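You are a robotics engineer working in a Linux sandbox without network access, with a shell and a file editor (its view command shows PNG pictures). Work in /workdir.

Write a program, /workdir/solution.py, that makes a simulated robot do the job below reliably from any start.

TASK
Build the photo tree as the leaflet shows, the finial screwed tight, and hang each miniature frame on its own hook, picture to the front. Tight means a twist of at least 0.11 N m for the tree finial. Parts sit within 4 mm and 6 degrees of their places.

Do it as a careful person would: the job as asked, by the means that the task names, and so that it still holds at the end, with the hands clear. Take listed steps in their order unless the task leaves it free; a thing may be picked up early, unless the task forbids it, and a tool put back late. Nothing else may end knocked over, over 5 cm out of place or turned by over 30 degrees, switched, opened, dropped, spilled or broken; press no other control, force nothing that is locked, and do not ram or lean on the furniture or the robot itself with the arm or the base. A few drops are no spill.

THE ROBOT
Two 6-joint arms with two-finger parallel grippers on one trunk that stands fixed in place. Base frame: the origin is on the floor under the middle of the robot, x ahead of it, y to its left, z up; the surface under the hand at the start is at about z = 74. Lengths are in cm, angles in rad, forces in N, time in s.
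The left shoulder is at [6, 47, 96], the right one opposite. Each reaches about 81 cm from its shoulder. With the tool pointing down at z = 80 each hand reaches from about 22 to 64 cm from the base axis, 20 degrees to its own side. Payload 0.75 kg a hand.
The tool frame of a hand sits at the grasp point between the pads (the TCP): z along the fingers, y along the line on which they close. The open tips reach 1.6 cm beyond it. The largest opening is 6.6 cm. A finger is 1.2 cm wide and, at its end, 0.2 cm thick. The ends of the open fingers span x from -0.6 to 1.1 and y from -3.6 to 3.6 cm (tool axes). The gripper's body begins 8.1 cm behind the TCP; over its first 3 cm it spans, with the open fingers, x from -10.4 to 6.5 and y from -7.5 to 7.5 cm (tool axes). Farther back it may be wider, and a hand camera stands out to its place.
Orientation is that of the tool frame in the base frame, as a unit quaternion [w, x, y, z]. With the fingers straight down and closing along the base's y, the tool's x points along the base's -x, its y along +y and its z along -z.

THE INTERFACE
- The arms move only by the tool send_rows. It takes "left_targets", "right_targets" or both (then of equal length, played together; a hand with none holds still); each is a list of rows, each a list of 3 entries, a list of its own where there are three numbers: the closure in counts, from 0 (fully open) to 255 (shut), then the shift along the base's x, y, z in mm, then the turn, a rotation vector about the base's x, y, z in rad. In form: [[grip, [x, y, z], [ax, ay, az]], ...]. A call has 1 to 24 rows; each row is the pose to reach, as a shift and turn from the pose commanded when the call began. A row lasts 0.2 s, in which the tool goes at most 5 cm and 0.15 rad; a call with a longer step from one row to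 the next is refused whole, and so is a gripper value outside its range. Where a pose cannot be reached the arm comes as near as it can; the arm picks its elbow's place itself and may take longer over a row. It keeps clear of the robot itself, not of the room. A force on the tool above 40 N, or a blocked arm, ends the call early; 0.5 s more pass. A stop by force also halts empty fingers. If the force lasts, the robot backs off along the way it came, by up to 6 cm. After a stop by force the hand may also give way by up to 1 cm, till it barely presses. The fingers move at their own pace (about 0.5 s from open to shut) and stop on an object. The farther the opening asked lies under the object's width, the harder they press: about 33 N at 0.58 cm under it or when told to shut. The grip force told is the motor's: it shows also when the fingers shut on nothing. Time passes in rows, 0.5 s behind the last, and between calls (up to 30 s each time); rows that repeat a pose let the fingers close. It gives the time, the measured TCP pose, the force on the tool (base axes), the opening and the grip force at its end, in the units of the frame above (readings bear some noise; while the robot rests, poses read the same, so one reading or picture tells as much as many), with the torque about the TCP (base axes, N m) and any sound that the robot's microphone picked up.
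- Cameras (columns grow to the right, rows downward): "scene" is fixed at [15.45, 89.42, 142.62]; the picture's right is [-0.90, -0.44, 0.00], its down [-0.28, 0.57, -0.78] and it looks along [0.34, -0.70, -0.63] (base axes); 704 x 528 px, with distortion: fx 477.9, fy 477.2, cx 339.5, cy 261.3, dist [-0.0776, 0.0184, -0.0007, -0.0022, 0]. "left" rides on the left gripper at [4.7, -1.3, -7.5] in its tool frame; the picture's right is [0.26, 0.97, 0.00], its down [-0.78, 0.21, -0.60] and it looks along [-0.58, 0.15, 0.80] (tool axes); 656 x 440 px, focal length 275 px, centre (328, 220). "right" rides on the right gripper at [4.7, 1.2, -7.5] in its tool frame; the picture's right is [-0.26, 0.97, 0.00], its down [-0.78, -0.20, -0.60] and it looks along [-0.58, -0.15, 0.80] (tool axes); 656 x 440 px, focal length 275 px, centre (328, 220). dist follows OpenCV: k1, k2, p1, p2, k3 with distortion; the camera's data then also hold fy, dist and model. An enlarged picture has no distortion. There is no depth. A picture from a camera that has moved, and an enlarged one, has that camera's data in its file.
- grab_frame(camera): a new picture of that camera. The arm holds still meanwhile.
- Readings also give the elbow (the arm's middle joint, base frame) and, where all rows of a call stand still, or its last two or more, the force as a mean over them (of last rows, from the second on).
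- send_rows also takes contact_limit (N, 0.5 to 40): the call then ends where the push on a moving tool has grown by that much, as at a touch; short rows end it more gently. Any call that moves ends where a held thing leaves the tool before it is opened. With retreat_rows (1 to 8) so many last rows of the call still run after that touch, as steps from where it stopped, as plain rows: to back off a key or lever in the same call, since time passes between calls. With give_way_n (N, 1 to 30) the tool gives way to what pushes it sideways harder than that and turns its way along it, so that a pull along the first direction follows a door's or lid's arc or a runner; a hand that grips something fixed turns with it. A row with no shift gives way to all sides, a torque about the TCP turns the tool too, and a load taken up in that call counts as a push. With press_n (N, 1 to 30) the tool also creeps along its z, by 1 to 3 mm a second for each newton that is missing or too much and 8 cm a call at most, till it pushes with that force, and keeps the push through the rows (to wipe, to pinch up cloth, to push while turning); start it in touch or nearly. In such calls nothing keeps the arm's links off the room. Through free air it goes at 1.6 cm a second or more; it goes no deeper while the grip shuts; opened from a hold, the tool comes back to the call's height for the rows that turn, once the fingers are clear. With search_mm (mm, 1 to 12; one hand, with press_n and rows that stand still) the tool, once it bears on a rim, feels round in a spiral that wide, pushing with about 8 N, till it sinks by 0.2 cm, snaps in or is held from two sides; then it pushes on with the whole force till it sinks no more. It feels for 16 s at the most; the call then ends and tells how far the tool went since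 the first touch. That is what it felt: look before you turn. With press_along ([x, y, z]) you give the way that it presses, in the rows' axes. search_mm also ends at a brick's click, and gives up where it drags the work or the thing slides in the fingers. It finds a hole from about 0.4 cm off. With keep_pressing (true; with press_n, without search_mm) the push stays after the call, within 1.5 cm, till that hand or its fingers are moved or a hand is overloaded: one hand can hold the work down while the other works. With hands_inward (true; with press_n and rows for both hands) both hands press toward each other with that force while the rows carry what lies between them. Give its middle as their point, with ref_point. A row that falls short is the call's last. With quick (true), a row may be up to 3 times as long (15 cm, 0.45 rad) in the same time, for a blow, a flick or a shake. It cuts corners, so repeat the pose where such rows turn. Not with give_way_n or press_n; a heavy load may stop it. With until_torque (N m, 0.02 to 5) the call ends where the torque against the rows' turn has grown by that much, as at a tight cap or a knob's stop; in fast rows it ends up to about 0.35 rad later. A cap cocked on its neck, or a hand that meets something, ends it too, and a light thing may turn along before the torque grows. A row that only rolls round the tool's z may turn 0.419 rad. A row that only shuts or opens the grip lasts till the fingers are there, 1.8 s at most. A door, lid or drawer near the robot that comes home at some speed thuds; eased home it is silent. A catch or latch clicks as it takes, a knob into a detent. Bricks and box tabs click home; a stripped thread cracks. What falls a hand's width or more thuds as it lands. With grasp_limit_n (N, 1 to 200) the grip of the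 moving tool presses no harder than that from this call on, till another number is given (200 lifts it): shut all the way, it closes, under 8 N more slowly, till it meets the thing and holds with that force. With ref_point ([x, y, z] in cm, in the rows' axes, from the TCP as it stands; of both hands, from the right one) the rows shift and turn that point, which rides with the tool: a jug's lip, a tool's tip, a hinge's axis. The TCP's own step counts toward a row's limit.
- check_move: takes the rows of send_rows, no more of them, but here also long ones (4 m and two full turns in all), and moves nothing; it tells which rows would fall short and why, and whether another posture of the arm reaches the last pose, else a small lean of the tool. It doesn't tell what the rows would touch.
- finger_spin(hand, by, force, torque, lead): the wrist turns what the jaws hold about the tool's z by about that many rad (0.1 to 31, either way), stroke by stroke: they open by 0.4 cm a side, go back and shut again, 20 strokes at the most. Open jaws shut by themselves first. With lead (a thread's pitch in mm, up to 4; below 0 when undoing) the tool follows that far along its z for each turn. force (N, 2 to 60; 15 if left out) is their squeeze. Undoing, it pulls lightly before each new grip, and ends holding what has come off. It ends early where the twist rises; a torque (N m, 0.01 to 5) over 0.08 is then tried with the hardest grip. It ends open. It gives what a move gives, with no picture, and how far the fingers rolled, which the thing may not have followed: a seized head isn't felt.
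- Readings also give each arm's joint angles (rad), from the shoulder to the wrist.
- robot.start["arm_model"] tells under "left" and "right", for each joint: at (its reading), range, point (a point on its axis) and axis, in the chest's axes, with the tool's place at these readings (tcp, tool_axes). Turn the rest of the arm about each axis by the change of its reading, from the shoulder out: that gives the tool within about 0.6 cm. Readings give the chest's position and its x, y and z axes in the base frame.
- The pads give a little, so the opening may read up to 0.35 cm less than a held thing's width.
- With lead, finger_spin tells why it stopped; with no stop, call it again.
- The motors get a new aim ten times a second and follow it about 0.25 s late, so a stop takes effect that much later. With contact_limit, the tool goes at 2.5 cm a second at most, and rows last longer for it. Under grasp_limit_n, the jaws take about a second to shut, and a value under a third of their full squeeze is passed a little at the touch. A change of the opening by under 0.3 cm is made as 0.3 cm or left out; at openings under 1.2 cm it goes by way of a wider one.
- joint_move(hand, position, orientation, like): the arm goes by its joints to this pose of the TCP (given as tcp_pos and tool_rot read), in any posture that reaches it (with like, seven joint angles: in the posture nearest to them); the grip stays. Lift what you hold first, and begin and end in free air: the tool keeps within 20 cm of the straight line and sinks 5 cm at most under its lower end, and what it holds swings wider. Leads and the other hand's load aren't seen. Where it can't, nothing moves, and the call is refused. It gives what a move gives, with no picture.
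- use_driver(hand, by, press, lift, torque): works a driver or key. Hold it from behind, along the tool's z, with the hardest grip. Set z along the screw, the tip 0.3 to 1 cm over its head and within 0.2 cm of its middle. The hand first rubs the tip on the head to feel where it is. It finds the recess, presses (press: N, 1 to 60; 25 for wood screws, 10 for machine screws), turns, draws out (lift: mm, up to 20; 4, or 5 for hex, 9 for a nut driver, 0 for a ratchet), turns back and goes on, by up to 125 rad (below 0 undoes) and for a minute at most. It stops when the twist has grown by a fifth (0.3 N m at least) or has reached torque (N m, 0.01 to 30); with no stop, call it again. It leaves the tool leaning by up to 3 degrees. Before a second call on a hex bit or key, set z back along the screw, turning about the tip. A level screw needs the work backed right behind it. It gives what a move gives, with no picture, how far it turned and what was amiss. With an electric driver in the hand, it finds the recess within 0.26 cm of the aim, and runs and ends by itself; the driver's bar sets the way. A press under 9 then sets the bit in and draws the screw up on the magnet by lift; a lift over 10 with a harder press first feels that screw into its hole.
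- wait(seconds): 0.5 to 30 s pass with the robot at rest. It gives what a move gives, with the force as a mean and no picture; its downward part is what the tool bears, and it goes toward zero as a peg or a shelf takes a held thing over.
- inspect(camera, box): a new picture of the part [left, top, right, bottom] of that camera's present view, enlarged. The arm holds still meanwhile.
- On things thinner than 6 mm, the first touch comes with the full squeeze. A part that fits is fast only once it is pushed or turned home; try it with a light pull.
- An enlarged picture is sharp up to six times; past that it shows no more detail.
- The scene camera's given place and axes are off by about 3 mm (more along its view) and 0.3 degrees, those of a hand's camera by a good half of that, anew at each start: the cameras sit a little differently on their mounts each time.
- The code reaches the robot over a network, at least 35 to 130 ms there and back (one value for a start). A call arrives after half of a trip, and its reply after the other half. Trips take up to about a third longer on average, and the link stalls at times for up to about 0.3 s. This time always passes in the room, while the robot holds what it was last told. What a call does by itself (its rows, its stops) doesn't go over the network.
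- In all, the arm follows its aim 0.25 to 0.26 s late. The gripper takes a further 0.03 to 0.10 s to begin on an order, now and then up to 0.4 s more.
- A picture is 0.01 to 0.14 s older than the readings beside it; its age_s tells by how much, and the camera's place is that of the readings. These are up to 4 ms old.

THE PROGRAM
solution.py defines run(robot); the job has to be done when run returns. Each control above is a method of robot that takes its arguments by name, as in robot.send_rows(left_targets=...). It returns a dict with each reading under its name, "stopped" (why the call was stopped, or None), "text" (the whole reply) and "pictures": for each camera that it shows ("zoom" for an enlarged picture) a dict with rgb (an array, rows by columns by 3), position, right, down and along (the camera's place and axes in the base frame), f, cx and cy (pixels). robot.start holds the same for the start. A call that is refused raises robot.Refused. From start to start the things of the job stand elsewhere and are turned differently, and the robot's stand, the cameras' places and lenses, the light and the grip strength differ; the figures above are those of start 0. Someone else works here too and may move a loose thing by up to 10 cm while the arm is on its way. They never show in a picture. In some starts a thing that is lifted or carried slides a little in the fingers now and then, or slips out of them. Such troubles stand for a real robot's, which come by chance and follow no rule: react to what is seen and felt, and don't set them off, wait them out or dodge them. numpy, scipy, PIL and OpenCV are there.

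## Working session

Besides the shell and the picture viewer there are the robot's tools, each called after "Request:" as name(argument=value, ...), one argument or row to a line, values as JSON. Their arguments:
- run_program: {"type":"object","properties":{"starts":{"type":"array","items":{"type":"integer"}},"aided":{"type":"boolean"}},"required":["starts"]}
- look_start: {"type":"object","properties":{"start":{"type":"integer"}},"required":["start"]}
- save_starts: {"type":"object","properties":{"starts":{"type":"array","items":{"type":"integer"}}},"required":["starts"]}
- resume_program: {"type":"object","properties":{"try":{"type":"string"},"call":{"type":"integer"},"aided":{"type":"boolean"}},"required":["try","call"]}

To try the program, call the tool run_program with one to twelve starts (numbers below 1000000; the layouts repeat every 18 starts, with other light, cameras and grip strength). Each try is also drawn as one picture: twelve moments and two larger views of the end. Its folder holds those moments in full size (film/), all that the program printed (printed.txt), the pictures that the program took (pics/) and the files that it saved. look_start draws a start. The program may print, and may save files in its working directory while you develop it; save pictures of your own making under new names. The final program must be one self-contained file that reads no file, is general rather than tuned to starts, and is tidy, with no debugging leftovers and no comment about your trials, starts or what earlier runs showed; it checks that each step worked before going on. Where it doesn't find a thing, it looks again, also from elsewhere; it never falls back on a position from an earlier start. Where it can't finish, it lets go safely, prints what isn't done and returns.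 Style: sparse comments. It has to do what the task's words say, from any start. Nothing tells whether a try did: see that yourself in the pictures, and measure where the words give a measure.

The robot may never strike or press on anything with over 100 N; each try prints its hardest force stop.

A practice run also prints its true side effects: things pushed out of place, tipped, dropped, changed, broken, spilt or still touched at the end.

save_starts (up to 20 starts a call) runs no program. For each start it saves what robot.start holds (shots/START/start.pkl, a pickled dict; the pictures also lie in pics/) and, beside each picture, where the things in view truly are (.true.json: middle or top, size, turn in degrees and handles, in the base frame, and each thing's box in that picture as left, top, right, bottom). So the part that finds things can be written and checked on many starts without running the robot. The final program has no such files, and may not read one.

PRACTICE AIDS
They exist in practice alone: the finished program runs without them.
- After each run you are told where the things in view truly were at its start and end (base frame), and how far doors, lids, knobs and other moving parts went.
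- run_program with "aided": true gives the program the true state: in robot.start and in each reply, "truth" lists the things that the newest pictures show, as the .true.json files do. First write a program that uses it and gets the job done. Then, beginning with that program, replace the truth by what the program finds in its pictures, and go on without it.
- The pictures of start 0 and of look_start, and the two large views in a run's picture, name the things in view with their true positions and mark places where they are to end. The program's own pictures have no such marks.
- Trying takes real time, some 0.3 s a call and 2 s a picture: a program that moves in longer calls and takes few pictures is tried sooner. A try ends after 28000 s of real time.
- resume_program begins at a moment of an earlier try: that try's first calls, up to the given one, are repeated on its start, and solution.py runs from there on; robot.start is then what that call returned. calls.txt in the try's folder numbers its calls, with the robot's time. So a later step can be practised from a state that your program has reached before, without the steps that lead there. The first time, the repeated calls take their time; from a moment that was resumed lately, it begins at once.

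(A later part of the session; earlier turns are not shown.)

```bash
cd /workdir; cat src/j_job.py
```

```text
# ---------------------------------------------------------------- handling

STROKE = 4.2
BAIL = Z * BAIL_TOP
STEADY = {"trunk": [0, 0, 90], "branch": [0, 0, 0, 61, -113], "finial": [0, 90], "frame": [-90, 90], "plate": [-90, 90]}
SLIDE = np.array([0.25, 0.01, 0.25, 0.2 * DEG, 3 * DEG, 0.2 * DEG])


def close_to(thing, point, radius):
    """The points of a thing's surface near a point of its own, in base axes."""
    cloud = thing.model.cloud if thing.model else point[None]
    return apply(thing.T, cloud[norm(cloud - point) < radius])


class Handler(Finder):
    """Takes parts and sets them down, watching them as it does."""

    def watch(self, arm, points, needed, wide=True):
        """Measure from where the arm is: the whole view, then the region round the points from both cameras."""
        if arm.held:
            arm.held.loosen(SLIDE, PINCH)
        for doubt in (0.6, 2, 0):
            views = [self.look(arm.camera)] if wide else []
            views.append(self.look(arm.camera, points))
            if self.lens(self.scene).shows(points).mean() > 0.3:
                views.append(self.look(self.scene, points))
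            marks = {thing: [view[thing].match.mean() for view in views if thing in view and len(view[thing].P) > 14] for thing in needed}
            weak, wide = [thing for thing in needed if min(marks[thing], default=1) < 0.35], True
            if not weak:
                break
            note("WEAK", [(t.name, np.round(marks[t], 2)) for t in weak])  #D
            if doubt and set(weak) & set(self.tree()):
                self.follow_tree(arm.camera)
            for thing in weak:
                if thing is arm.held:
                    thing.loosen(doubt * (3 * SLIDE + spread(0, 0, 4, 4)), PINCH)
                else:
                    self.unsettle(thing, doubt)
        for thing in weak:
            if np.mean(marks[thing]) < 0.42:
                raise Missing(thing)
        return {thing: min(mark, default=9) for thing, mark in marks.items()}  #D

    def unsettle(self, thing, amount):
        """Allow that a thing has moved: within its play if it is in the tree, else with what it stands on."""
        if thing in self.tree():
            self.stir(1.2 * amount, 3 * amount)
            thing.loosen(amount * spread(0.1, 0.15, 1, 3))
        elif thing.kind in ("board", "foot"):
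            thing.loosen(amount * spread(0.5, 0, 0, 3))
        else:
            thing.loosen(amount * spread(0.6, 0.15, 2, 6))
            if thing.parent in (self.branch_board, self.frame_board):
                self.unsettle(thing.parent, amount / 2)

    def tree(self):
        """The parts that the foot carries."""
        things = [self.foot]
        for thing in things:
            things += [t for t in self.things if t.parent is thing]
        return things[1:]

    def stir(self, lean, spin):
        """The pieces of the stem have play, and may have moved within it. Those of the trunk tend to tip together."""
        together = np.zeros((len(self.belief.cov), 2))
        for thing in self.tree():
            if thing.name in STACK:
                thing.loosen(spread(0.005, 0.01 * lean, 0.5 * lean, spin))
                together[thing.at][3:] = thing.base[:2, :3].T * lean * DEG * (thing.kind == "trunk")
            elif thing.kind == "frame":
                thing.loosen(spread(0.02, 0, lean, spin), apply(thing.local, BAIL))
        self.belief.cov += together @ together.T

    def assume_upright(self):
        for thing in self.tree():
            if thing.name in STACK:
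                thing.put(thing.parent, shift(z=STACK[thing.name][1]) @ turn(Z, yaw_of(thing.local)), spread(0.03, 0.03, 0.3, 1))
            elif thing.kind == "frame" and thing.berth:
                thing.put(thing.parent, thing.berth.seat, spread(0.15, 0.05, 0.5, 4), thing.pivot)

    def twists(self):
        return wrap(np.array([yaw_of(self.parts[name].T) for name in KNOTS]) - yaw_of(self.foot.T))

    def follow_tree(self, eye=None):
        """A frame's weight can tip the stem over to the end of its play, or back."""
        tree = self.tree()
        for afresh in (False, True, True):
            if afresh:
                self.assume_upright()
            self.stir(1.6, 1.5)
            views = [self.look(self.scene, np.vstack([outline_of(thing) for thing in tree])), self.look(eye) if eye else {}]
            marks = [s.match.mean() for view in views for t, s in view.items() if t in tree and len(s.P) > 20]
            note("tree", np.round((inv(self.foot.T) @ self.parts["finial"].T)[:2, 3], 2), self.twists(), np.round(sorted(marks)[:3], 2))  #D
            if min(marks, default=1) > 0.35:
                return

    def grip(self, arm, part, grasp, way, back=BACK_OFF, squeeze=200):
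        """Close the hand on a part where it rests; `way` are the poses it is to have afterwards."""
        self.park(self.other(arm))
        self.travel(arm, part.T @ grasp.T @ shift(z=-back), [T @ grasp.T for T in [part.T, *way]], grasp.wide)
        self.unsettle(part, 0.4)
        for ahead, within, tries in ((2.4, 0.2, 2), (0, 0.12, 6)):
            before = apply(part.T @ grasp.T, PINCH)
            match = self.watch(arm, close_to(part, apply(grasp.T, PINCH), 4.5), [part])
            note("confirm", part.name, f"{match.get(part, 0):.2f}", np.round(10 * (apply(part.T @ grasp.T, PINCH) - before), 1))  #D
            if norm(apply(part.T @ grasp.T, PINCH) - before) > 0.8:
                raise Trouble(f"the {part.name} has moved")
            arm.settle(part.T @ grasp.T @ shift(z=-ahead), within, tries=tries)
        miss = gap(arm.T, part.T @ grasp.T)  #D
        arm.jaws(0, grasp_limit_n=squeeze)
        note("gripped", part.name, arm.opening, grasp.width, mm(miss))  #D
        if not max(grasp.width - 0.4, grasp.width / 3) < arm.opening < grasp.width + 0.3:
            self.let_go(arm, grasp.wide, back)
            raise Missing(part)

    def take(self, arm, part, grasp, berth):
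        self.grip(arm, part, grasp, berth.way, berth.back)
        part.pass_to(arm, spread(0.1, 0.1, 1.5, 1.5) * (1 if grasp.firm else 2))
        arm.held, arm.grasp, tool = part, grasp, arm.T
        if berth.kind == "hook":
            self.unhook(arm, berth)
        else:
            arm.line(pose(berth.owner.T[:3, :3] @ berth.shifts[0]) @ tool, 0.8)
            if berth.owner in (self.branch_board, self.frame_board):
                self.unsettle(berth.owner, 0.2)
        local = part.local  #D
        match = self.watch(arm, outline_of(part), [part]).get(part, 0)
        note("in hand", part.name, f"{match:.2f}", mm(gap(part.local, local)))  #D
        if part.tumbled:
            self.read_face(part, self.shoot(arm.camera, outline_of(part)))

    def unhook(self, arm, berth):
        lift, out = berth.shifts
        for _ in range(4):
            arm.settle(self.tool_for(arm, berth, lift), 0.2, apply(arm.held.local, BAIL), 2)
            self.follow_tree(arm.camera)
            self.measure(arm, berth, BAIL, False)
            if self.offset(arm, berth, BAIL)[2] > 0.75:
                break
        arm.line(self.tool_for(arm, berth, out), 0.8)

    def let_go(self, arm, opening, back=BACK_OFF):
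        arm.jaws(opening)
        arm.held = None
        arm.line(arm.T @ shift(z=-back))

    def leave(self, arm, berth, sigma):
        part = arm.held
        self.place(part, berth.owner, berth.seat, sigma, berth)
        self.let_go(arm, arm.grasp.wide, berth.back)
        if berth.kind == "hook":
            self.follow_tree(arm.camera)
        match = self.watch(arm, outline_of(part), [part]).get(part, 0)
        note("left", part.name, f"{match:.2f}", mm(gap(part.local, berth.seat)))  #D

    def tool_for(self, arm, berth, d):
        """The tool pose that holds the part shifted by d from its seat."""
        return berth.base @ pose(d) @ berth.seat @ inv(arm.held.local)

    def approach(self, arm, berth):
        seated = self.tool_for(arm, berth, 0 * Z)
        self.travel(arm, self.tool_for(arm, berth, berth.shifts[-1]), [seated, seated @ shift(z=-berth.back)])

    def offset(self, arm, berth, point=0 * Z):
        return gap(inv(berth.base) @ arm.held.T @ pose(point), berth.seat @ pose(point))

    def measure(self, arm, berth, point, wide=True):
        """Look at a point of the held part and at the place where it is to go."""
        part, local = arm.held, arm.held.local
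        points = np.vstack([close_to(part, point, 3.3), close_to(berth.owner, apply(berth.seat, point), 3.3)])
        match = self.watch(arm, points, [part, berth.owner], wide)
        note("measure", f"{match.get(part, 0):.2f} {match.get(berth.owner, 0):.2f}", mm(self.offset(arm, berth)), "slid", mm(gap(part.local, local)), f"doubt {part.doubt(berth.owner, point):.3f}")  #D

    def sink(self, arm, berth, aside, step=0.4):
        """Lower the part toward its seat till it stops."""
        stalls, height = 0, self.offset(arm, berth)[2]
        while stalls < 2 and height > -0.3:
            before = height
            arm.line(self.tool_for(arm, berth, aside + Z * (height - step)), 0.4, touching=True)
            height = self.offset(arm, berth)[2]
            stalls = stalls + 1 + (height < 0.15) if before - height < 0.1 else 0
            note("  down", mm(self.offset(arm, berth)), arm.reply[arm.name + "_wrist_force"])  #D

    def insert(self, arm, berth, within=0.06):
        """Slide the held part down onto a tenon or into a slot. If it catches, try a little to each side."""
        part, depth = arm.held, berth.depth
        self.approach(arm, berth)
        self.measure(arm, berth, 0 * Z)
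        for aside in 0.07 * np.array([0 * X, 0 * X, X, Y, -X, -Y, 0 * X]):
            arm.settle(self.tool_for(arm, berth, Z * (depth + 0.45)), 0.15, part.local[:3, 3], 3)
            self.measure(arm, berth, 0 * Z, False)
            arm.settle(self.tool_for(arm, berth, aside + Z * (depth + 0.15)), within, part.local[:3, 3], 8, (1, 1, 2.5))
            note("ready", mm(self.offset(arm, berth)))  #D
            self.sink(arm, berth, aside)
            self.measure(arm, berth, 0 * Z, False)
            if self.offset(arm, berth)[2] < max(0.2, depth - 0.9):
                return
        raise Trouble(f"the {part.name} does not go in")

    def hang(self, arm, berth):
        lift, out = berth.shifts
        self.approach(arm, berth)
        self.stir(0.7, 1)
        self.measure(arm, berth, BAIL - Z)
        for d, within in ((out + Y * 0.9, 0.15), (lift, 0.2), (Z * 0.15, 0.15)):
            for _ in range(3):
                arm.settle(self.tool_for(arm, berth, d), within, apply(arm.held.local, BAIL), 4)
                self.stir(0.3, 0.3)
                self.measure(arm, berth, BAIL - Z, False)
                miss = abs(self.offset(arm, berth, BAIL)[:3] - d)
                if (miss < (0.4, 0.7, 0.45)).all():
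                    break
            else:
                raise Trouble(f"the {arm.held.name} frame misses its hook")

    def lay(self, arm, berth):
        self.approach(arm, berth)
        self.measure(arm, berth, 0 * Z)
        arm.settle(self.tool_for(arm, berth, Z * 0.5), 0.2, arm.held.local[:3, 3], 3)
        self.sink(arm, berth, 0 * Z)

    def set_down(self, arm, berth):
        how, doubt = {"hook": (self.hang, spread(0.15, 0.1, 0.5, 4)),
                      "table": (self.lay, spread(0.3, 0.1, 2, 4))}.get(berth.kind, (self.insert, spread(0.05, 0.15, 1.5, 3)))
        try:
            how(arm, berth)
        except Trouble:
            if arm.holds() and norm(self.offset(arm, berth)[:3]) < norm(berth.shifts[-1]) - 0.5:
                start = self.offset(arm, berth)[:3] * (1, 1, 0)
                for d in berth.shifts:
                    arm.line(self.tool_for(arm, berth, start + d), 0.8)
            raise
        self.leave(arm, berth, doubt)


# ---------------------------------------------------------------- the job

def in_way(model, T, sweep, margin):
    return any(FOOT.clearance(apply(inv(at) @ T, model.cloud), margin) < margin for at in sweep)


class Job(Handler):
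    def __init__(self, robot):
        super().__init__(robot)
        self.surveyed, self.site, self.done = False, None, []

    def plan(self, part, goals, stops, patience=2):
        holder = next((arm for arm in self.arms if arm.held is part), None)
        start = None if holder else self.berth_of(part)
        planner = Planner(self, part, holder)
        found = planner.plan(start, goals)
        for enough in [8] + [np.inf] * patience:
            if not found or found[-1] > enough:
                stops += self.stops_for(part)
                found = planner.plan(start, goals, stops, 4)
        return found

    def bring(self, part, goals):
        """Get the part into a hand that can put it at one of the goals. Returns that arm and goal."""
        stops = []
        for _ in range(10):
            found = self.plan(part, goals, stops)
            if not found:
                if part.parent not in self.arms and not part.berth:
                    self.shove(part)
                raise Trouble(f"no way to handle the {part.name}")
            arm, grasp, berth, cost = found
            note("plan", part.name, arm.name, "goal" if berth in goals else (berth.kind, np.round(berth.T[:3, 3], 1)), np.round(grasp.T[:3, 1:3].T.ravel(), 2), f"{cost:.1f}")  #D
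            if arm.held is not part:
                self.take(arm, part, grasp, self.berth_of(part))
                snap(self, part.name + " in hand")  #D
            elif berth in goals:
                return arm, berth
            else:
                self.set_down(arm, berth)
        raise Trouble(f"the {part.name} does not get to its place")

    def berth_of(self, part):
        if part.berth:
            return Berth(part.berth.kind, part.parent, part.local, part.berth.shifts, pivot=part.pivot)
        return Berth("table", self.table, inv(self.table.T) @ part.T, [Z * 3.0])

    def free_spots(self, part, avoid=(), count=50):
        """Places on the table for the part, within reach, clear of other things and of the foot at the poses to avoid."""
        room, spots, model = Room(self, self.left, [part]), [], part.model
        rests = [(rest_on(model, turn(X, tilt)), 0.5) for tilt in STEADY[part.kind]]
        if part.parent in self.arms and not part.parent.grasp.firm:
            rests.append((rest_on(model, facing(0, 20) @ pose(R=part.local), 0.3), 20))
        for i in range(30 * count):
            rest, cost = rests[len(spots) % len(rests) if i % 3 else 0]
            seat = shift(*RANDOM.uniform((-50, 6), (50, 36))) @ turn(Z, RANDOM.uniform(0, 360)) @ rest
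            T, points = self.table.T @ seat, apply(seat, model.points)
            if (len(spots) < count and min(norm((T[:3, 3] - arm.shoulder)[:2]) for arm in self.arms) < 64 and points[:, 1].min() > 2
                    and LEAFLET.clearance(points, 2) >= 2 and room.to_things(model, T, 2.5) >= 2.5 and not in_way(model, T, avoid, 4)):
                spots.append(Berth("table", self.table, seat, [Z * 3.0], cost))
< truncated lines 296-334 >
...      stops += [peg(board, shift(*at, BOARD_TOP) @ R, 1.0, 0.5) for at in HOLDERS for R in turns]
            others = np.array([apply(t.T, t.model.centre) for t in self.things if t.kind == "frame" and t is not part])
            stops = [stop for stop in stops if norm(others - apply(stop.T, part.model.centre)).min() > 4]
        if part.kind == "plate":
            stops = [peg(board, shift(*PLATE_SPOT, BOARD_TOP) @ R, 0.8) for R in turns]
        return stops + (self.free_spots(part) if part.tumbled or not stops else [])

    def goals_for(self, name):
        parts = self.parts
        if name in HOOKS:
            return [hook(parts[HOOKS[name][0]], HOOKS[name][1])]
        if name == "plate":
            return [peg(self.foot, shift(0, SLOT_Y, FOOT_TOP - SLOT_DEPTH), SLOT_DEPTH)]
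        if name == "finial":
            return [stud(parts["threaded trunk"])]
        owner, height, depth = STACK[name]
        square = 90 * round((yaw_of(self.foot.T) - yaw_of(parts[owner].T)) / 90)
        turns = (0, 90, 180, 270) if parts[name].kind == "trunk" else (0,)
        return [peg(parts[owner], shift(z=height) @ turn(Z, square + a), depth, 3 * (a > 0)) for a in turns]

    def rehearse(self, site, bound):
        """What the job would cost with the foot at this site. The steps that are most often cramped come first."""
        kept, whole = [(t, t.parent, t.local) for t in self.things], 0
        for name in ("finial", "plate", "threaded trunk", "long", *HOOKS):
            self.foot.local = site
            for earlier in ORDER[:ORDER.index(name)]:
                goal = self.goals_for(earlier)[0]
                self.parts[earlier].parent, self.parts[earlier].local = goal.owner, goal.seat
            part, goals = self.parts[name], self.goals_for(name)
            found = self.plan(part, goals, [], 0) if part.kind in ("frame", "plate") else Planner(self, part).plan(goals[0], goals[:1])
            whole += found[-1] * (1.5 if name == "plate" else 0.5) if found else 60
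            if name == "finial":
                whole += min(1.5 * self.spinner(goals[0].T)[0], 100)
                whole += 20 * (not Planner(self, part).plan(self.berth_of(part), [self.berth_of(part)]))
            for thing, parent, local in kept:
                thing.parent, thing.local = parent, local
            if whole > bound:
                break
        return whole

    def choose_site(self):
        """Where the foot should stand so that both arms reach what they have to."""
        room = Room(self, self.left, [t for t in self.things if t.kind != "board"])
        best, least, front = self.foot.T, np.inf, max(self.table.T[0, 3] + 7.2, 36.5)
        for x, reach, yaw in grid(front + np.array([0, 1.5, 3]), (51, 52, 50, 52.6, 49), (20, 12)):
            y = self.left.shoulder[1] - np.sqrt(max(reach ** 2 - (x - self.left.shoulder[0]) ** 2, 0))
            site = pose((x, y, TABLE)) @ turn(Z, yaw - 90)
            if room.to_things(FOOT, site, 1) > 0.7:
                cost = self.rehearse(site, least - yaw / 5) + yaw / 5
                note("site", x, y, yaw, f"{cost:.1f}")  #D
                if cost < least:
                    best, least = site, cost
        return best

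    def spinner(self, T):
        """Cost, arm and grasp for turning a finial at this pose: upright, the wrist wound back for a stroke."""
        options = []
        for arm in self.arms:
            grasp = Grasp(Z * 2.0, X, -Z, 0, 2.56, 0, 0.9, pinch=Z * 0.7)
            wound = np.nan_to_num(arm.angles(T @ grasp.T)[0, 5]) * arm.side - STROKE / 2
            grasp.T = grasp.T @ turn(Z, wound / DEG)
            options.append((arm.strain(np.array([T @ grasp.T @ shift(z=-back) for back in (0, 2.6)])).max(0)[0], arm, grasp))
        return min(options, key=lambda option: option[0])

    def stroke(self, arm, steps):
        """Turn the gripped finial by one stroke of the wrist. Tells whether it came tight."""
        twists = [0, 0]
        for _ in range(steps):
            arm.roll(STROKE / steps, 0.1 / steps)
            twists.append(arm.twist())
            if twists[-1] > 0.26 or min(twists[-3:]) > 0.17:
                note("tight", np.round(twists[2:], 2))  #D
                return True
        note("stroke", np.round(twists[2:], 2), arm.opening)  #D
        return False

    def screw(self):
        finial = self.parts["finial"]
        _, arm, grasp = self.spinner(finial.T)
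        self.grip(arm, finial, grasp, [], 2.6, squeeze=24)
        try:
            for _ in range(16):
                wound = arm.q[5]
                if self.stroke(arm, 3 if finial.local[2, 3] > TRUNK_TOP + HUB_TOP + 0.2 else 15):
                    snap(self, "tight")  #D
                    arm.roll(-0.5)
                    return self.untwist(arm)
                arm.jaws(grasp.wide)
                arm.roll((arm.q[5] - wound) * arm.side)
                finial.nudge(np.r_[0, 0, -0.07 * (finial.local[2, 3] > TRUNK_TOP + HUB_TOP), 0, 0, 0])
                finial.loosen(spread(0.02, 0.06, 0.3, 0))
                self.stir(0.2, 1.5)
                self.watch(arm, close_to(finial, 0 * Z, 3.3), [finial], False)
                note("finial at", np.round(finial.local[:3, 3] - Z * 7.5, 2), mm(gap(arm.T, finial.T @ grasp.T)), self.twists())  #D
                arm.settle(finial.T @ grasp.T, 0.12)
                arm.jaws(0)
            raise Trouble("the finial does not come tight")
        finally:
            self.let_go(arm, grasp.wide + 0.7, 2.6)

    def untwist(self, arm):
        """Tightening winds up the play in the stem. Rock the finial till the branches are square with the foot."""
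        self.stir(0.3, 3)
        for aim in (8, -4, 0, 0):
            self.look(self.scene, np.vstack([outline_of(self.parts[name]) for name in KNOTS]))
            self.look(arm.camera)
            angle = np.clip(self.twists()[-1] - aim, -20, 20)
            note("twists", self.twists(), arm.twist())  #D
            arm.roll(angle * DEG)
            for name in ("lower trunk", "upper trunk", "threaded trunk"):
                self.parts[name].nudge(np.r_[0, 0, 0, 0, 0, -angle * DEG / 3])
            self.stir(0.2, 0.5 + abs(angle) / 8)
        note("twists", self.twists(), arm.twist())  #D

    def drag(self, goal):
        """Slide the foot by its tenon toward the goal. It is too heavy to lift."""
        foot, d = self.foot, gap(goal, self.foot.T)
        start, *stops = [Berth("table", self.table, inv(self.table.T) @ nudged(foot.T, d * share), [0 * Z], 15 * (1 - share))
                         for share in (0, 1, 0.8, 0.6, 0.4, 0.2)]
        planner = Planner(self, foot)
        for _, grasp in planner.options:
            grasp.cost -= abs(unit(d[:3]) @ (foot.T @ grasp.T)[:3, 1])
        found = planner.plan(start, stops)
        if not found:
            raise Trouble("the foot is out of reach")
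        arm, grasp, goal = *found[:2], found[2].T
        self.grip(arm, foot, grasp, [goal], squeeze=200 if grasp.firm else 14)
        foot.pass_to(arm, spread(0.1, 0.01, 0.1, 1))
        try:
            for _ in range(3):
                d = gap(goal, foot.T) * (1, 1, 1, 0, 0, 1)
                if norm(d[:2]) > 0.4 or abs(d[5]) > 3 * DEG:
                    arm.line(nudged(foot.T, d) @ inv(foot.local), 0.8, touching=True)
                    note("drag", mm(gap(foot.T, goal)), arm.reply[arm.name + "_wrist_force"], arm.opening)  #D
            arm.slack_off()
        finally:
            foot.put(None, pose(np.r_[foot.T[:2, 3], TABLE], levelled(foot.T)), np.zeros(6))
            self.let_go(arm, grasp.wide)
            self.lose(foot)
        if not self.pin_down(foot, foot.T, []):
            raise Missing(foot)
        note("foot", mm(gap(foot.T, goal)))  #D

    def place_foot(self):
        self.site = self.choose_site() if self.site is None else self.site
        for _ in range(4):
            d = gap(self.site, self.foot.T)
            if norm(d[:2]) < 0.8 and abs(d[5]) < 4 * DEG:
                return
            sweep = [nudged(self.foot.T, d * share) for share in np.linspace(0.1, 1, 10)]
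            for part in [t for t in self.things if t.parent is None and t.kind not in ("board", "foot")]:
                if in_way(part.model, part.T, sweep, 0.8):
                    self.set_down(*self.bring(part, self.free_spots(part, sweep)))
            self.drag(self.site)

    def seated(self, name):
        part, point = self.parts[name], pose(BAIL if name in HOOKS else 0 * Z)
        room = {"frame": (0.5, 1.3, 0.5, 20, 20, 35), "finial": (0.4, 0.4, 0.8, 12, 12, 360)}.get(part.kind, (0.3, 0.3, 0.3, 6, 6, 10))
        return part in self.things and any(
            part.parent is goal.owner and (abs(gap(part.local @ point, goal.seat @ point)) < room * spread(1, 1, 1, 1)).all()
            for goal in self.goals_for(name))

    def square_up(self):
        """Take the tree by its finial and set the stem upright, the branches square with the foot."""
        finial = self.parts["finial"]
        _, arm, grasp = self.spinner(finial.T)
        self.grip(arm, finial, grasp, [], 2.6, squeeze=24)
        try:
            tool = inv(finial.T) @ arm.T
            self.assume_upright()
            arm.settle(finial.T @ tool, 0.15, tries=3, touching=True)
            self.untwist(arm)
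        finally:
            self.let_go(arm, grasp.wide + 0.7, 2.6)
        self.follow_tree(arm.camera)

    def inspect(self):
        """Look the finished tree over from two sides. Tells whether it stands as it should."""
        self.review()
        self.look(self.gaze(apply(self.foot.T, 16 * Z), 28) or self.scene)
        for arm in self.arms:
            self.park(arm)
        self.look(self.scene, np.vstack([outline_of(thing) for thing in self.tree()]))
        self.done = [name for name in self.done if name not in HOOKS or self.seated(name)]
        top = inv(self.foot.T) @ self.parts["finial"].T
        note("FINAL", np.round(top[:2, 3], 2), self.twists(), [round(wrap(yaw_of(self.parts[n].T) - yaw_of(self.foot.T))) for n in HOOKS], len(self.done))  #D
        if norm(top[:2, 3]) > 0.3 or abs(self.twists()).max() > 3.5:
            self.square_up()
            return False
        return set(ORDER) <= set(self.done)

    def mount(self, name):
        if not self.seated(name):
            self.set_down(*self.bring(self.parts[name], self.goals_for(name)))
        if not self.seated(name):
            raise Trouble(f"the {name} does not sit right")
        if name == "finial":
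            snap(self, "on stud")  #D
            self.screw()

    def relocate(self, thing):
        """Find a thing again, first near its last place."""
        note("RELOCATE", thing.name)  #D
        centre = apply(thing.T, thing.model.centre)
        berths = self.homes(thing) + [thing.berth] * bool(thing.berth)
        if thing.name in ORDER and all(name in self.done for name in ORDER[:min(ORDER.index(thing.name), len(STACK))]):
            berths += self.goals_for(thing.name) + (self.stops_for(thing) if thing.kind in ("frame", "plate") else [])
        near = [apply(berth.T, thing.model.centre) for berth in berths]
        self.locate(thing, [np.vstack([patch(centre, 13)] + [p for p in near if norm((p - centre)[:2]) < 13])], berths)
        if thing.name in self.done and (thing is self.foot and not self.tree() or thing is not self.foot and not self.seated(thing.name)):
            self.done.remove(thing.name)

    def review(self):
        """Look over the whole workplace and find what is no longer where it was."""
        for thing in self.things:
            if thing.parent not in self.arms:
                self.unsettle(thing, 0.15)
        if self.tree():
            self.follow_tree()
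        amiss = []
        for group in ([t for t in self.things if t.T[1, 3] * side > -8] for side in (1, -1)):
            seen = self.look(self.scene, np.vstack([outline_of(t) for t in group]), 2)
            amiss += [t for t in group if t in seen and len(seen[t].P) > 12 and seen[t].match.mean() < 0.3 and t.parent not in self.arms]
            note("review", {t.name[:5]: f"{s.match.mean():.2f}" for t, s in seen.items() if s.match.mean() < 0.5})  #D
        for thing in sorted(set(amiss), key=lambda t: -t.model.radius * (1 + (t.kind in ("board", "foot")))):
            seen = self.look(self.scene, outline_of(thing), 2)
            if thing in seen and seen[thing].match.mean() < 0.35:
                self.relocate(thing)

    def recover(self, trouble):
        """Get the hands free and learn how things stand."""
        for arm in self.arms:
            if arm.held and not arm.holds():
                part, arm.held = arm.held, None
                self.place(part, None, part.T, np.zeros(6))
                self.lose(part)
            if not arm.held and Room(self, arm).freedom(arm.true_angles(arm.q), arm.opening) < 1:
                self.let_go(arm, min(arm.opening + 0.6, OPEN), 3)
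        if isinstance(trouble, Missing) and trouble.args[0].parent not in self.arms:
            self.lose(trouble.args[0])
        for arm in self.arms:
            self.park(arm)
        self.review()
        for thing in list(self.lost):
            self.relocate(thing)

    def work(self):
        """Go through the steps that are still to do."""
        for name in ["foot", *ORDER]:
            if name not in self.done:
                snap(self, name)  #D
                self.place_foot() if name == "foot" else self.mount(name)
                self.done.append(name)
        for arm in self.arms:
            self.park(arm)

    def give_up(self):
        for arm in self.arms:
            with contextlib.suppress(Trouble, self.robot.Refused):
                if arm.held:
                    self.set_down(*self.bring(arm.held, self.free_spots(arm.held)))
            with contextlib.suppress(Trouble, self.robot.Refused):
                if arm.held:
                    self.let_go(arm, OPEN, 2)
                self.park(arm)
        print("Not done:", ", ".join(name for name in ORDER if name not in self.done) or "the tree does not stand square")

    def build(self):
        trouble, setbacks = None, []
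        while setbacks.count(len(self.done)) < 9:
            try:
                if not self.surveyed:
                    self.survey()
                elif trouble:
                    self.recover(trouble)
                self.surveyed, trouble = True, None
                self.work()
                if self.inspect():
                    return
            except (Trouble, self.robot.Refused) as error:
                trouble = error
                note("TROUBLE", repr(error)[:200], getattr(error.args[0], "name", ""))  #D
                print("TROUBLE", _BASE + len(_LOG), self.done[-1:], getattr(error.args[0], "name", repr(error)[:100]))  #D
                snap(self, "trouble")  #D
            setbacks.append(len(self.done))
        self.give_up()


def run(robot):
    Job(robot).build()
```

```bash
cd /workdir; sed -n 294,336p src/j_job.py; cat src/i_find.py
```

```text
                    and LEAFLET.clearance(points, 2) >= 2 and room.to_things(model, T, 2.5) >= 2.5 and not in_way(model, T, avoid, 4)):
                spots.append(Berth("table", self.table, seat, [Z * 3.0], cost))
        return spots

    def shove(self, part):
        """Push a part that no grasp fits toward a free place, with the shut fingers."""
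        spots = np.array([spot.T[:3, 3] for spot in self.free_spots(part, count=150)])
        cloud, centre, shut = apply(part.T, part.model.cloud), apply(part.T, part.model.centre), finger_model(0.0)
        turns = np.array([facing(yaw, pitch) @ turn(Z, roll) @ pose(-PINCH)
                          for yaw, pitch, roll in grid(range(0, 360, 20), range(5, 70, 15), (0, 90, 180))])
        turns[:, 2, 3] = cloud[:, 2].min() + min(np.ptp(cloud[:, 2]) / 3, 0.4) - (turns[:, 2, :3] @ shut.points.T).min(1)
        rooms, options = Planner(self, part).rooms, []
        for way in around(Z, X, 20):
            if min(rooms[self.left].to_things(part.model, pose(way * d + Z * 0.6) @ part.T, 1) for d in (1, 2, 3, 4)) > 0:
                behind = ((cloud - centre) @ way)[abs((cloud - centre) @ cross(Z, way)) < 0.8].min() - 1.3
                paths = np.stack([pose(centre * (1, 1, 0) + way * (behind + d)) @ turns @ shift(z=-back)
                                  for d, back in ((0, 3), (0, 0), (2, 0), (4, 0), (6, 0), (6, 3))], 1)
                left = norm((spots - centre - 5 * way)[:, :2]).min()
                for arm in self.arms:
                    costs = arm.strain(paths).max(1)[:, 0] + left - 2 * paths[:, 1, 2, 2] ** 2
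                    options += [(cost, arm, path) for cost, path in zip(costs, paths) if cost < np.inf]
        for _, arm, path in sorted(options, key=lambda option: option[0]):
            if (all(shut.clearance(apply(inv(T), cloud), 1) > 0.3 for T in path[:2])
                    and all(rooms[arm].freedom(q, 0, 0.5) > 0.06 for q in arm.angles(path)[:, 0])):
                note("shove", part.name, arm.name, np.round(path[4, :3, 3] - path[1, :3, 3], 1), np.round(path[1, :3, 2], 2))  #D
                self.park(self.other(arm))
                self.travel(arm, path[0], path, 0.01)
                before = part.T
                self.watch(arm, outline_of(part), [part])
                path = pose(part.T[:3, 3] - before[:3, 3]) @ path
                arm.settle(path[1], 0.12, tries=3, touching=True)
                arm.line(path[4], 0.5, touching=True)
                arm.line(path[5])
                raise Missing(part)

    def stops_for(self, part):
        """Where the part may wait for another grip."""
        board, turns, stops = self.frame_board, (np.eye(4), turn(Z, 180)), []
        if part.kind == "frame":
            stops = [hook(self.parts[name], side) for name, side in HOOKS.values()]
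            stops += [peg(board, shift(*at, BOARD_TOP) @ R, 1.0, 0.5) for at in HOLDERS for R in turns]
            others = np.array([apply(t.T, t.model.centre) for t in self.things if t.kind == "frame" and t is not part])
            stops = [stop for stop in stops if norm(others - apply(stop.T, part.model.centre)).min() > 4]
# ---------------------------------------------------------------- finding things

RESTING = {"board": [np.eye(4)], "foot": [np.eye(4)],
           "trunk": [np.eye(4)] + [turn(X, 90) @ turn(Z, a) for a in (0, 30, 60)],
           "branch": [turn(X, a) for a in (0, 61, -113, 180)],
           "finial": [turn(X, a) for a in (0, 90, 72, 140, 180)],
           "frame": [turn(X, a) for a in (0, 90, -90)] + [turn(Y, a) for a in (90, -90)],
           "plate": [turn(X, a) for a in (0, -90)]}
PATTERNED = {"frame": 0.06, "plate": 0.15}
TABLE_AREA = grid(range(24, 78, 2), range(-58, 66, 2), [TABLE + 2])


def patch(point, radius):
    return TABLE_AREA[norm(TABLE_AREA[:, :2] - point[:2]) < radius]


def rest_on(model, R, height=0.0):
    return shift(z=height - (model.points @ R[2, :3]).min()) @ R


def outline_of(thing):
    return apply(thing.T, thing.model.points)


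def pattern(picture, points, things):
    """How much the colour changes from point to point in this grid."""
    u, depth = picture.project(points)
    rgb = cv2.GaussianBlur(picture.rgb.astype(np.float32), (0, 0), 0.5 + 0.04 * picture.f / depth.mean())
    colour, seen = np.log(pick(rgb.transpose(2, 0, 1), u) + 4), picture.shows(points.reshape(-1, 3), things).reshape(depth.shape)
    steps = [(abs(c[:, :-2] + c[:, 2:] - 2 * c[:, 1:-1]).max(0))[s[:-2] & s[2:]] for c, s in ((colour, seen), (colour.swapaxes(1, 2), seen.T))]
    return np.concatenate(steps).mean() if seen.mean() > 0.4 else np.nan


class Finder(Site):
    def __init__(self, robot):
        super().__init__(robot)
        self.branch_board = self.add("board", "branch board", BRANCH_BOARD)
        self.frame_board = self.add("board", "frame board", FRAME_BOARD)
        self.foot = self.add("foot", "foot", FOOT)
        kit = [("trunk", name, THREADED_TRUNK if name == "threaded trunk" else PLAIN_TRUNK) for name in TRUNK_SPOTS]
        kit += [("frame", *item) for item in FRAMES.items()] + [("branch", *item) for item in BRANCHES.items()]
        self.parts = {name: self.add(kind, name, model) for kind, name, model in kit + [("plate", "plate", PLATE), ("finial", "finial", FINIAL)]}
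        self.parts["foot"] = self.foot

    def search(self, eye, area, margin=2):
        """A picture of the area, ready to be searched. None if the camera sees too little of it."""
        if not eye or self.lens(eye).shows(area).sum() < min(0.3 * len(area), 20):
            return None
        picture = self.shoot(eye, area, margin)
        fit(self.belief, picture, self.things, self.things)
        return Search(picture, self.things, area) if picture.shows(area).any() else None

    def views(self, area):
        """Searches of the area: from the scene camera, then piece by piece from the hands."""
        for arm in self.arms:
            self.park(arm)
        yield self.search(self.scene, area)
        while len(area):
            target = area[(cdist(area, area) < 12).sum(1).argmax()]
            yield self.search(self.gaze(target, 30), patch(target, 18))
            area = area[norm(area - target) > 12]

    def candidates(self, thing, searches, rests, slop, count):
        model, loose = thing.model, thing.kind not in ("board", "foot")
        guesses = []
        for search, level in itertools.product(searches, (0.3 * loose, FOOT_TOP)[:1 + (loose and self.foot in self.things)]):
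            T = search.guesses(model, [rest_on(model, R, level) for R in rests], (0, 360) if loose else (-165, -15), count)
            off_foot = norm(T[:, :2] @ np.r_[model.centre, 1] - self.foot.T[:2, 3]) if self.foot in self.things else np.full(len(T), 99)
            guesses.append(T[off_foot < 8 if level == FOOT_TOP else (off_foot > 6.5) | (np.arange(len(T)) == 0)])
        return climb(searches, model, np.concatenate(guesses), slop, loose)

    def locate(self, thing, areas=(), berths=()):
        """Find a thing: at one of these berths, in one of these areas, or else anywhere on the table."""
        self.lose(thing)
        for area in [*areas, TABLE_AREA]:
            for board in [t for t in self.things if t.kind == thing.kind == "board"]:
                area = area[board.model.depth(apply(inv(board.T), area)) > 7]
            for search in filter(None, self.views(area)):
                slop = 0.5 + thing.model.radius / 20
                found = self.candidates(thing, [search], RESTING[thing.kind], slop, 60000)
                if berths:
                    found += climb([search], thing.model, np.array([berth.T for berth in berths]), 0.4, True)
                for T, score in sorted(found, key=lambda option: -option[1])[:3]:
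                    note("candidate", thing.name, np.round(T[:3, 3], 1), f"{score:.2f}", search.picture.eye.name)  #D
                    if score > 0.5 and self.pin_down(thing, T, berths):
                        return
        raise Trouble(f"the {thing.name} is nowhere to be seen")

    def pin_down(self, thing, T, berths):
        """Look closely where the thing seems to be, from two sides if possible, and settle on its pose."""
        model, centre, loose = thing.model, apply(T, thing.model.centre), thing.kind not in ("board", "foot")
        area = np.vstack([apply(T, model.cloud[::9]), patch(centre, min(model.radius, 5) + 1)])
        searches = [self.search(self.scene, area)]
        if thing.kind != "board" or not searches[0]:
            searches.append(self.search(self.gaze(centre, 20 + model.radius / 2), area))
        searches = list(filter(None, searches))
        if not searches:
            return False
        slop = 0.3 + model.radius / 30
        found = [self.candidates(thing, searches, [R], slop, 12000)[0] for R in RESTING[thing.kind]]
        found = [(*option, None) for option in found + climb(searches, model, np.array([T] * 20), slop, loose)]
        for berth in berths:
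            if norm(apply(berth.T, model.centre) - centre) < 5 + model.radius:
                T, score = climb(searches, model, np.array([berth.T] * 10), 0.3, True)[0]
                if norm(apply(T, model.points) - apply(berth.T, model.points)).mean() < 0.9:
                    found.append((berth.T, score + 0.03, berth))
        note("rests", [f"{tilt_of(T):.0f}:{score:.2f}{'b' * bool(b)}" for T, score, b in found], len(searches))  #D
        T, score, berth = max(found, key=lambda option: option[1])
        least = 0.45 if thing.kind == "foot" else 0.6 if berth or len(searches) > 1 else 0.68
        if score < least or (thing.kind == "board" and not self.stock(thing, T, searches)):
            return False
        if berth:
            self.place(thing, berth.owner, berth.seat, spread(0.2, 0.3, 2, 4), berth)
        else:
            self.place(thing, None, T, spread(0.3, 0.3, 4, 4) if loose else spread(0.5, 0.02, 0.05, 3))
        sights = [fit(self.belief, search.picture, self.things, self.things).get(thing) for search in searches]
        note("pinned", thing.name, np.round(apply(thing.T, model.centre), 1), f"{yaw_of(thing.T):.0f} {tilt_of(thing.T):.0f}", [s and round(float(s.match.mean()), 2) for s in sights])  #D
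        if thing.kind != "board" and max(s.match.mean() if s else 0 for s in sights) < 0.5:
            self.lose(thing)
        elif thing.kind in ("frame", "plate") and not berth:
            thing.tumbled = True
            self.read_face(thing, searches[-1].picture)
        return thing in self.things

    def read_face(self, part, picture):
        """A frame or the plate has the same outline either way round, but only its front is patterned."""
        eye = unit(apply(inv(part.T), picture.eye.T[:3, 3]) - part.model.centre)
        side, others, flip = np.sign(eye[1]), [t for t in self.things if t is not part], np.eye(4)
        bands = [(1.5, 2.35), (0.45, 1.3)] if part.kind == "plate" else [(1.1, 4.8)]
        grids = [np.stack(np.meshgrid(np.arange(-1.5, 1.6, 0.2), [side * 0.2], np.arange(*band, 0.2)), -1)[0] for band in bands]
        busy = [pattern(picture, apply(part.T, points), others) for points in grids]
        note("face", part.name, np.round(eye, 2), np.round(busy, 3))  #D
        if abs(eye[1]) > 0.4 and np.isfinite(busy).all():
            front = max(busy) > PATTERNED[part.kind]
            if front == (side > 0):
                flip = turn(Z, 180)
            if front and np.argmax(busy):
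                flip = flip @ pose(2 * part.model.centre) @ turn(Y, 180)
        self.turn_round(part, flip)

    def turn_round(self, part, flip):
        """Give a part another of the poses that look alike. What is known of its place stays."""
        before = part.axes()
        part.local = part.local @ flip
        F = np.eye(len(self.belief.cov))
        F[part.at, part.at] = np.linalg.solve(part.axes(), before)
        self.belief.cov = F @ self.belief.cov @ F.T

    def load_of(self, board):
        """The parts that come on this board, and the places that it has for them."""
        names, spots = (TRUNK_SPOTS, TRUNK_SPOTS.values()) if board is self.branch_board else ([*HOOKS, "plate"], [*HOLDERS, PLATE_SPOT])
        return [self.parts[name] for name in names], np.array([shift(*at, BOARD_TOP) for at in spots])

    def stock(self, board, T, searches):
        """Place the parts that are seen standing on the board at this pose. Tells whether there are enough of them."""
        parts, seats = self.load_of(board)
        if set(parts) & set(self.things):
            return True
        scores = np.max([[search.score(part.model, T @ seats, 0.3) for part in parts] for search in searches], 0)
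        pairs = [(i, k) for i, k in zip(*linear_sum_assignment(-scores)) if scores[i, k] > 0.52]
        note("stock", np.round(scores[linear_sum_assignment(-scores)], 2), [(parts[i].name[:3], int(k)) for i, k in pairs])  #D
        for i, k in pairs if len(pairs) > len(seats) / 2 else ():
            self.place(parts[i], board, seats[k], spread(0.1, 0.02, 0.4, 1.5))
        return len(pairs) > len(seats) / 2

    def restock(self, board):
        """Tell the parts on a board apart again, from close by."""
        parts, seats = self.load_of(board)
        area = np.vstack([apply(board.T @ seat, parts[0].model.cloud[::9]) for seat in seats])
        pictures = [self.shoot(eye, area, 2) for eye in (self.gaze(area.mean(0), 24), self.scene) if eye]
        for picture in filter(None, pictures):
            fit(self.belief, picture, self.things, self.things)
        for part in parts:
            self.lose(part)
        self.stock(board, board.T, [Search(picture, self.things, area) for picture in pictures if picture and picture.shows(area).any()])

    def calibrate(self, arm, target):
        """Learn the arm's errors from two views of known things, and its camera's from the fingers."""
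        for heading, opening in ((-20 * arm.side, OPEN), (-70 * arm.side, 2.0)):
            if self.gaze(target, 21, [arm], heading):
                arm.jaws(opening)
                self.look(arm.camera)
                arm.fingers.model = finger_model(arm.opening)
                picture = self.shoot(arm.camera, apply(arm.T, grid([0.3], (-opening / 2 - 0.8, opening / 2 + 0.8), (1.6, -1.5))))
                picture.blockers = []
                fit(self.belief, picture, [arm.fingers], [arm.fingers])
                seen = self.look(arm.camera)
                note("calibrated", {t.name[:6]: f"{s.match.mean():.2f}" for t, s in seen.items()}, np.round(arm.error[:6] * 1000))  #D

    def find_edge(self):
        """Measure where the table begins in front of the foot."""
        y, xs = self.foot.T[1, 3], np.arange(18, self.foot.T[0, 3] - 7, 0.25)
        area = grid(xs, y + np.arange(-12, 13), [TABLE])
        search = self.search(self.gaze(np.array([28, y, TABLE]), 30), area)
        if not search:
            raise Trouble("the table's edge cannot be seen")
        u = search.picture.project(area)[0]
        votes = ((pick(search.chance("table"), u) - 0.5) * pick(search.free, u)).reshape(len(xs), -1).sum(1)
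        self.table.local[:2, 3] = xs[::-1][np.cumsum(votes[::-1]).argmax()], y
        note("edge", self.table.local[:2, 3], self.foot.T[:2, 3])  #D

    def homes(self, thing):
        """The berths in which a part may have come."""
        if thing.kind == "branch":
            seat = shift(*SEATS[thing.name], BOARD_TOP + 1.2)
            return [Berth("table", self.branch_board, seat @ turn(Z, a), [Z * 3.0]) for a in (90, -90)]
        board = self.branch_board if thing.kind == "trunk" else self.frame_board
        parts, seats = self.load_of(board)
        return [Berth("table", board, seat, [Z * 3.0]) for seat in seats if thing in parts]

    def survey(self):
        for board in (self.branch_board, self.frame_board):
            self.locate(board)
        self.calibrate(self.right, self.frame_board.T[:3, 3])
        self.calibrate(self.left, self.branch_board.T[:3, 3])
        self.restock(self.branch_board)
        self.locate(self.foot, [patch((self.branch_board.T + self.frame_board.T)[:3, 3] / 2, 20)])
        self.find_edge()
        for thing in list(self.lost):
            board = self.frame_board if thing.kind in ("frame", "plate") else self.branch_board
            self.locate(thing, [patch(board.T[:3, 3], 30)], self.homes(thing))
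```

```bash
cd /workdir; cat src/e_vision.py src/d_state.py
```

```text
# ---------------------------------------------------------------- fitting models to pictures

OPPONENT = np.array([[1 / 3, 1 / 3, 1 / 3], [0.8, -0.8, 0], [0.4, 0.4, -0.8]], np.float32)


def pick(image, pixels, layer=...):
    u = np.clip(pixels + 0.5, 0, np.array(image.shape[:-3:-1]) - 1).astype(int)
    return image[layer, u[..., 1], u[..., 0]]


def remembered(method):
    """Keeps a method's results for as long as its object lives."""
    def wrapper(self, *args):
        kept = self.__dict__.setdefault("kept", {})
        if (method, args) not in kept:
            kept[method, args] = method(self, *args)
        return kept[method, args]
    return wrapper


class Lens:
    """How a camera sees, with the models of what stands in its way."""

    def __init__(self, shot, eye, blockers=()):
        self.eye, self.T, self.f, self.blockers = eye, eye.T, shot["f"], list(blockers)
        self.middle = np.array([shot["cx"], shot["cy"]]) - 0.5
        self.size, self.barrel = np.array(shot["rgb"].shape[1::-1]), shot.get("dist", [0])[0]

    def project(self, P):
        Q = (P - self.T[:3, 3]) @ self.T[:3, :3]
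        z = np.maximum(Q[..., 2], 1e-3)
        u = Q[..., :2] / z[..., None]
        if self.barrel:
            u = u * (1 + self.barrel * np.minimum(norm(u), 1) ** 2)[..., None]
        return u * self.f + self.middle, z

    def rays(self, pixels):
        pixels = np.asarray(pixels, float)
        return np.concatenate([(pixels - self.middle) / self.f, np.ones_like(pixels[..., :1])], -1) @ self.T[:3, :3].T

    def shows(self, P, things=()):
        u, z = self.project(P)
        seen = (z > 2) & (u > 4).all(1) & (u < self.size - 5).all(1)
        for model, T, grow in self.blockers + [(t.model, t.T, 0.0) for t in things]:
            if seen.any():
                seen[seen] = ~model.hides(apply(inv(T), self.T[:3, 3]), apply(inv(T), P[seen]), grow)
        return seen


class Picture(Lens):
    def __init__(self, shot, eye, blockers):
        super().__init__(shot, eye, blockers)
        self.rgb = shot["rgb"]
        smooth = cv2.GaussianBlur(self.rgb.astype(np.float32), (0, 0), 0.8) @ OPPONENT.T
        grain = np.median(norm(smooth[::3, 2::3] - smooth[::3, :-2:3])) / 2
        self.image = smooth / max(grain, 0.3)

    @remembered
    def edge_maps(self, shrink):
        """Edge strength by direction, eight of them, on a shrunk and softened picture."""
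        image = cv2.resize(self.image, None, fx=1 / shrink, fy=1 / shrink, interpolation=cv2.INTER_AREA)
        gx, gy = (cv2.Sobel(image, cv2.CV_32F, *d) / 8 for d in ((1, 0), (0, 1)))
        maps = []
        for angle in np.arange(8) * np.pi / 8:
            c, s = np.cos(angle), np.sin(angle)
            g = np.maximum(norm(gx * c + gy * s) - 2 * norm(gy * c - gx * s), 0).astype(np.float32)
            g = cv2.dilate(g * g / (g * g + 16), np.ones((3, 3)))
            maps.append(np.pad(cv2.GaussianBlur(g, (0, 0), 1.2), 1))
        return np.array(maps)

    def edge_score(self, pixels, normals, shrink):
        way = np.round(np.arctan2(normals[..., 1], normals[..., 0]) * 8 / np.pi).astype(int) % 8
        return pick(self.edge_maps(shrink), (pixels + 0.5) / shrink + 0.5, way)


class Sight:
    """Points along the edges of one thing that a picture should show."""

    def __init__(self, picture, thing, things, step=5):
        self.picture, self.thing, T = picture, thing, thing.T
        P, along, _ = thing.model.edges_from(apply(inv(T), picture.T[:3, 3]), step / picture.f)
        seen = picture.shows(apply(T, P), things)
        self.P = P[seen]
        self.u, depth = picture.project(apply(T, self.P))
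        self.blur = max(0.022 * picture.f / np.median(depth), 1.0) if seen.any() else 1.0
        self.tangent = unit(picture.project(apply(T, self.P + 0.01 * along[seen]))[0] - self.u)
        self.normal = self.tangent[:, ::-1] * (1, -1)
        self.match = np.zeros(len(self.P))

    def slopes(self, directions):
        """How far the points move along these picture directions, per twist of the thing about its origin."""
        picture, T = self.picture, self.thing.T
        W = apply(T, self.P)
        u, z = picture.project(W)
        g = np.c_[directions * picture.f, -((u - picture.middle) * directions).sum(1)] / z[:, None]
        g = g @ picture.T[:3, :3].T
        return np.c_[g, cross(W - T[:3, 3], g)]

    def chain(self):
        return adjoint(pose(-self.thing.T[:3, 3])) @ (self.thing.jacobian() - self.picture.eye.jacobian())

    def probe(self, reach):
        """Candidate edges on the normal through each point."""
        reach = int(max(reach, 2.5 * self.blur)) + 1
        steps = np.arange(-reach - 2, reach + 3)
        profile = 0
        for slide in (-2, 0, 2):
            at = ((self.u + slide * self.tangent)[:, None] + steps[:, None] * self.normal[:, None]).astype(np.float32)
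            profile += cv2.remap(self.picture.image, at, None, cv2.INTER_LINEAR, borderMode=cv2.BORDER_REPLICATE) / 3
        g = norm(profile[:, 2:] - profile[:, :-2]) / 2
        before, here, after = g[:, :-2], g[:, 1:-1], g[:, 2:]
        self.strength = np.where((here >= before) & (here > after) & (here > 1.2), here ** 2 / (here ** 2 + 9), 0)
        self.offset = steps[2:-2] + np.clip((before - after) / np.minimum(2 * (before + after) - 4 * here, -1e-6), -.5, .5)

    def evidence(self, width):
        """Information on the thing's twist, capped by what the model's own errors allow."""
        u, width = self.picture.project(apply(self.thing.T, self.P))[0], max(width, self.blur)
        miss = self.offset - ((u - self.u) * self.normal).sum(1)[:, None]
        weight = self.strength * np.exp(-0.5 * (miss / width) ** 2)
        best = np.arange(len(u)), weight.argmax(1)
        self.match, J = weight[best], self.slopes(self.normal)
        weighted = J.T * self.match / (2 * width ** 2)
        A, g = weighted @ J, weighted @ miss[best]
        centre = apply(self.thing.T, self.P.mean(0))
        ray = centre - self.picture.T[:3, 3]
        move = adjoint(pose(centre - self.thing.T[:3, 3]))
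        floor = move @ block_diag(np.eye(3) * 0.01 ** 2 + np.outer(ray, ray) * 0.005 ** 2, np.eye(3) * 0.003 ** 2) @ move.T
        cap = np.linalg.inv(np.eye(6) + A @ floor)
        return cap @ A, cap @ g


def sights_of(picture, targets, things, step=5):
    picture.T = picture.eye.T
    return [s for s in (Sight(picture, t, things, step) for t in targets) if len(s.P) >= 6]


def lock_on(picture, sights, root):
    """Coarse alignment: the draw from the present doubt that lays the most model edges on picture edges."""
    motion = np.concatenate([np.stack([s.slopes(np.tile(d, (len(s.P), 1))) for d in np.eye(2)], 1) @ (s.chain() @ root)
                             for s in sights])
    some = RANDOM.permutation(len(motion))[:400]
    motion, u, normal = motion[some], *(np.vstack([getattr(s, a) for s in sights])[some] for a in ("u", "normal"))
    _, size, modes = np.linalg.svd(motion.reshape(2 * len(some), -1) / np.sqrt(len(some)), full_matrices=False)
    n = min(int((size > 1.5).sum()), 8)
    if not n:
        return np.zeros(len(root)), 3 * size[0] + 2
    flat = (motion @ modes[:n].T).reshape(-1, n).T
    shrink = int(np.clip(size[0] / 7, 1, 5))
    draws = RANDOM.normal(size=(4000, n)) * 1.2
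    draws[0] = 0
    for jitter in (5, 3.5, 2.5, 1.5, 1, 0):
        score = picture.edge_score(u + (draws @ flat).reshape(len(draws), -1, 2), normal, shrink).mean(1)
        best = draws[np.argsort(0.003 * (draws ** 2).sum(1) - score)[:30]]
        noise = RANDOM.normal(size=(800, n)) * np.minimum(jitter * shrink / size[:n], 0.8)
        draws = np.vstack([best, best[RANDOM.integers(30, size=800)] + noise])
    return best[0] @ modes[:n], 4.0 * shrink + 2


def fit(belief, picture, targets, things, least=0.3):
    """Update the belief from one picture. Returns how well each target's edges were found, from 0 to 1."""
    sights = sights_of(picture, targets, things)
    if not sights:
        return {}
    root = belief.root()
    y, reach = lock_on(picture, sights, root)
    belief.nudge(root @ y)
    for reach in (reach, max(reach / 2, 4), 4, 3):
        sights = sights_of(picture, targets, things)
        for s in sights:
            s.probe(reach)
        chains = [s.chain() @ root for s in sights]
        for width in reach * np.array([0.5, 0.35, 0.25]):
            H, pull = np.eye(len(y)), -y
            for s, chain in zip(sights, chains):
                A, g = s.evidence(width)
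                if s.match.mean() > least or reach > 3:
                    H += chain.T @ A @ chain
                    pull = pull + chain.T @ g
            d = np.linalg.solve(H, pull)
            belief.nudge(root @ d)
            picture.T, y = picture.eye.T, y + d
    belief.cov = root @ np.linalg.solve(H, root.T)
    return {s.thing: s for s in sights}


# ---------------------------------------------------------------- what is known, and how well

class Belief:
    """One Kalman filter over the poses of all things and the hidden errors of arms and cameras."""

    def __init__(self):
        self.nodes, self.cov = [], np.zeros((0, 0))

    def add(self, node, sigma):
        self.nodes.append(node)
        self.cov = block_diag(self.cov, np.diag(np.square(sigma)))
        return slice(len(self.cov) - len(sigma), len(self.cov))

    def root(self):
        power, axes = np.linalg.eigh(self.cov)
        return axes * np.sqrt(np.maximum(power, 0))

    def nudge(self, d):
        for node in self.nodes:
            node.nudge(d[node.at])

    def fade(self, at, keep, sigma):
        self.cov[at] *= keep
        self.cov[:, at] *= keep
        self.cov[at, at] += np.diag(np.square(sigma))


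def spread(across, up, lean, spin):
    return np.array([across, across, up, lean * DEG, lean * DEG, spin * DEG])


class Thing:
    """A part or a camera. Its pose is kept relative to what carries it; from a pivot of the carrier it hangs plumb."""

    def __init__(self, belief, name, model, parent, local, sigma):
        self.belief, self.name, self.model, self.parent, self.local = belief, name, model, parent, local
        self.at, self.pivot, self.white = belief.add(self, sigma), None, None

    @property
    def base(self):
        return plumb(self.parent.T, self.pivot) if self.parent else np.eye(4)

    @property
    def T(self):
        return self.base @ self.local

    def axes(self):
        return adjoint(pose(self.T[:3, 3], self.base))

    def jacobian(self):
        """The twist about the base's origin that a change of the filter's state gives to this thing."""
        J = self.parent.jacobian() if self.parent else np.zeros((6, len(self.belief.cov)))
        if self.pivot is not None:
            J[:3] -= skew(apply(self.parent.T, self.pivot))[:, :2] @ J[3:5]
            J[3:5] = 0
        J[:, self.at] += self.axes()
        return J

    def nudge(self, d):
        self.local = nudged(self.local, d)

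    def put(self, parent, local, sigma, pivot=None):
        self.parent, self.local, self.pivot = parent, local, pivot
        self.belief.fade(self.at, 0, sigma)

    def loosen(self, sigma, pivot=None):
        """Add doubt, along the carrier's axes; it may have turned about the pivot, a point of the carrier."""
        A = (np.eye(6) if pivot is None else adjoint(pose(pivot - self.local[:3, 3]))) * sigma
        self.belief.cov[self.at, self.at] += A @ A.T

    def pass_to(self, parent, sigma):
        """Change the carrier, keeping the pose and what is known of it."""
        J = self.jacobian() - parent.jacobian()
        self.parent, self.local, self.pivot = parent, inv(parent.T) @ self.T, None
        F = np.eye(J.shape[1])
        F[self.at] = np.linalg.solve(self.axes(), J)
        self.belief.cov = F @ self.belief.cov @ F.T
        self.loosen(sigma)

    def doubt(self, other, point):
        """Standard deviation, in the worst direction, of one of its points relative to another thing."""
        J = np.c_[np.eye(3), -skew(apply(self.T, point))] @ (self.jacobian() - other.jacobian())
        return np.sqrt(np.linalg.eigvalsh(J @ self.belief.cov @ J.T)[-1])
```

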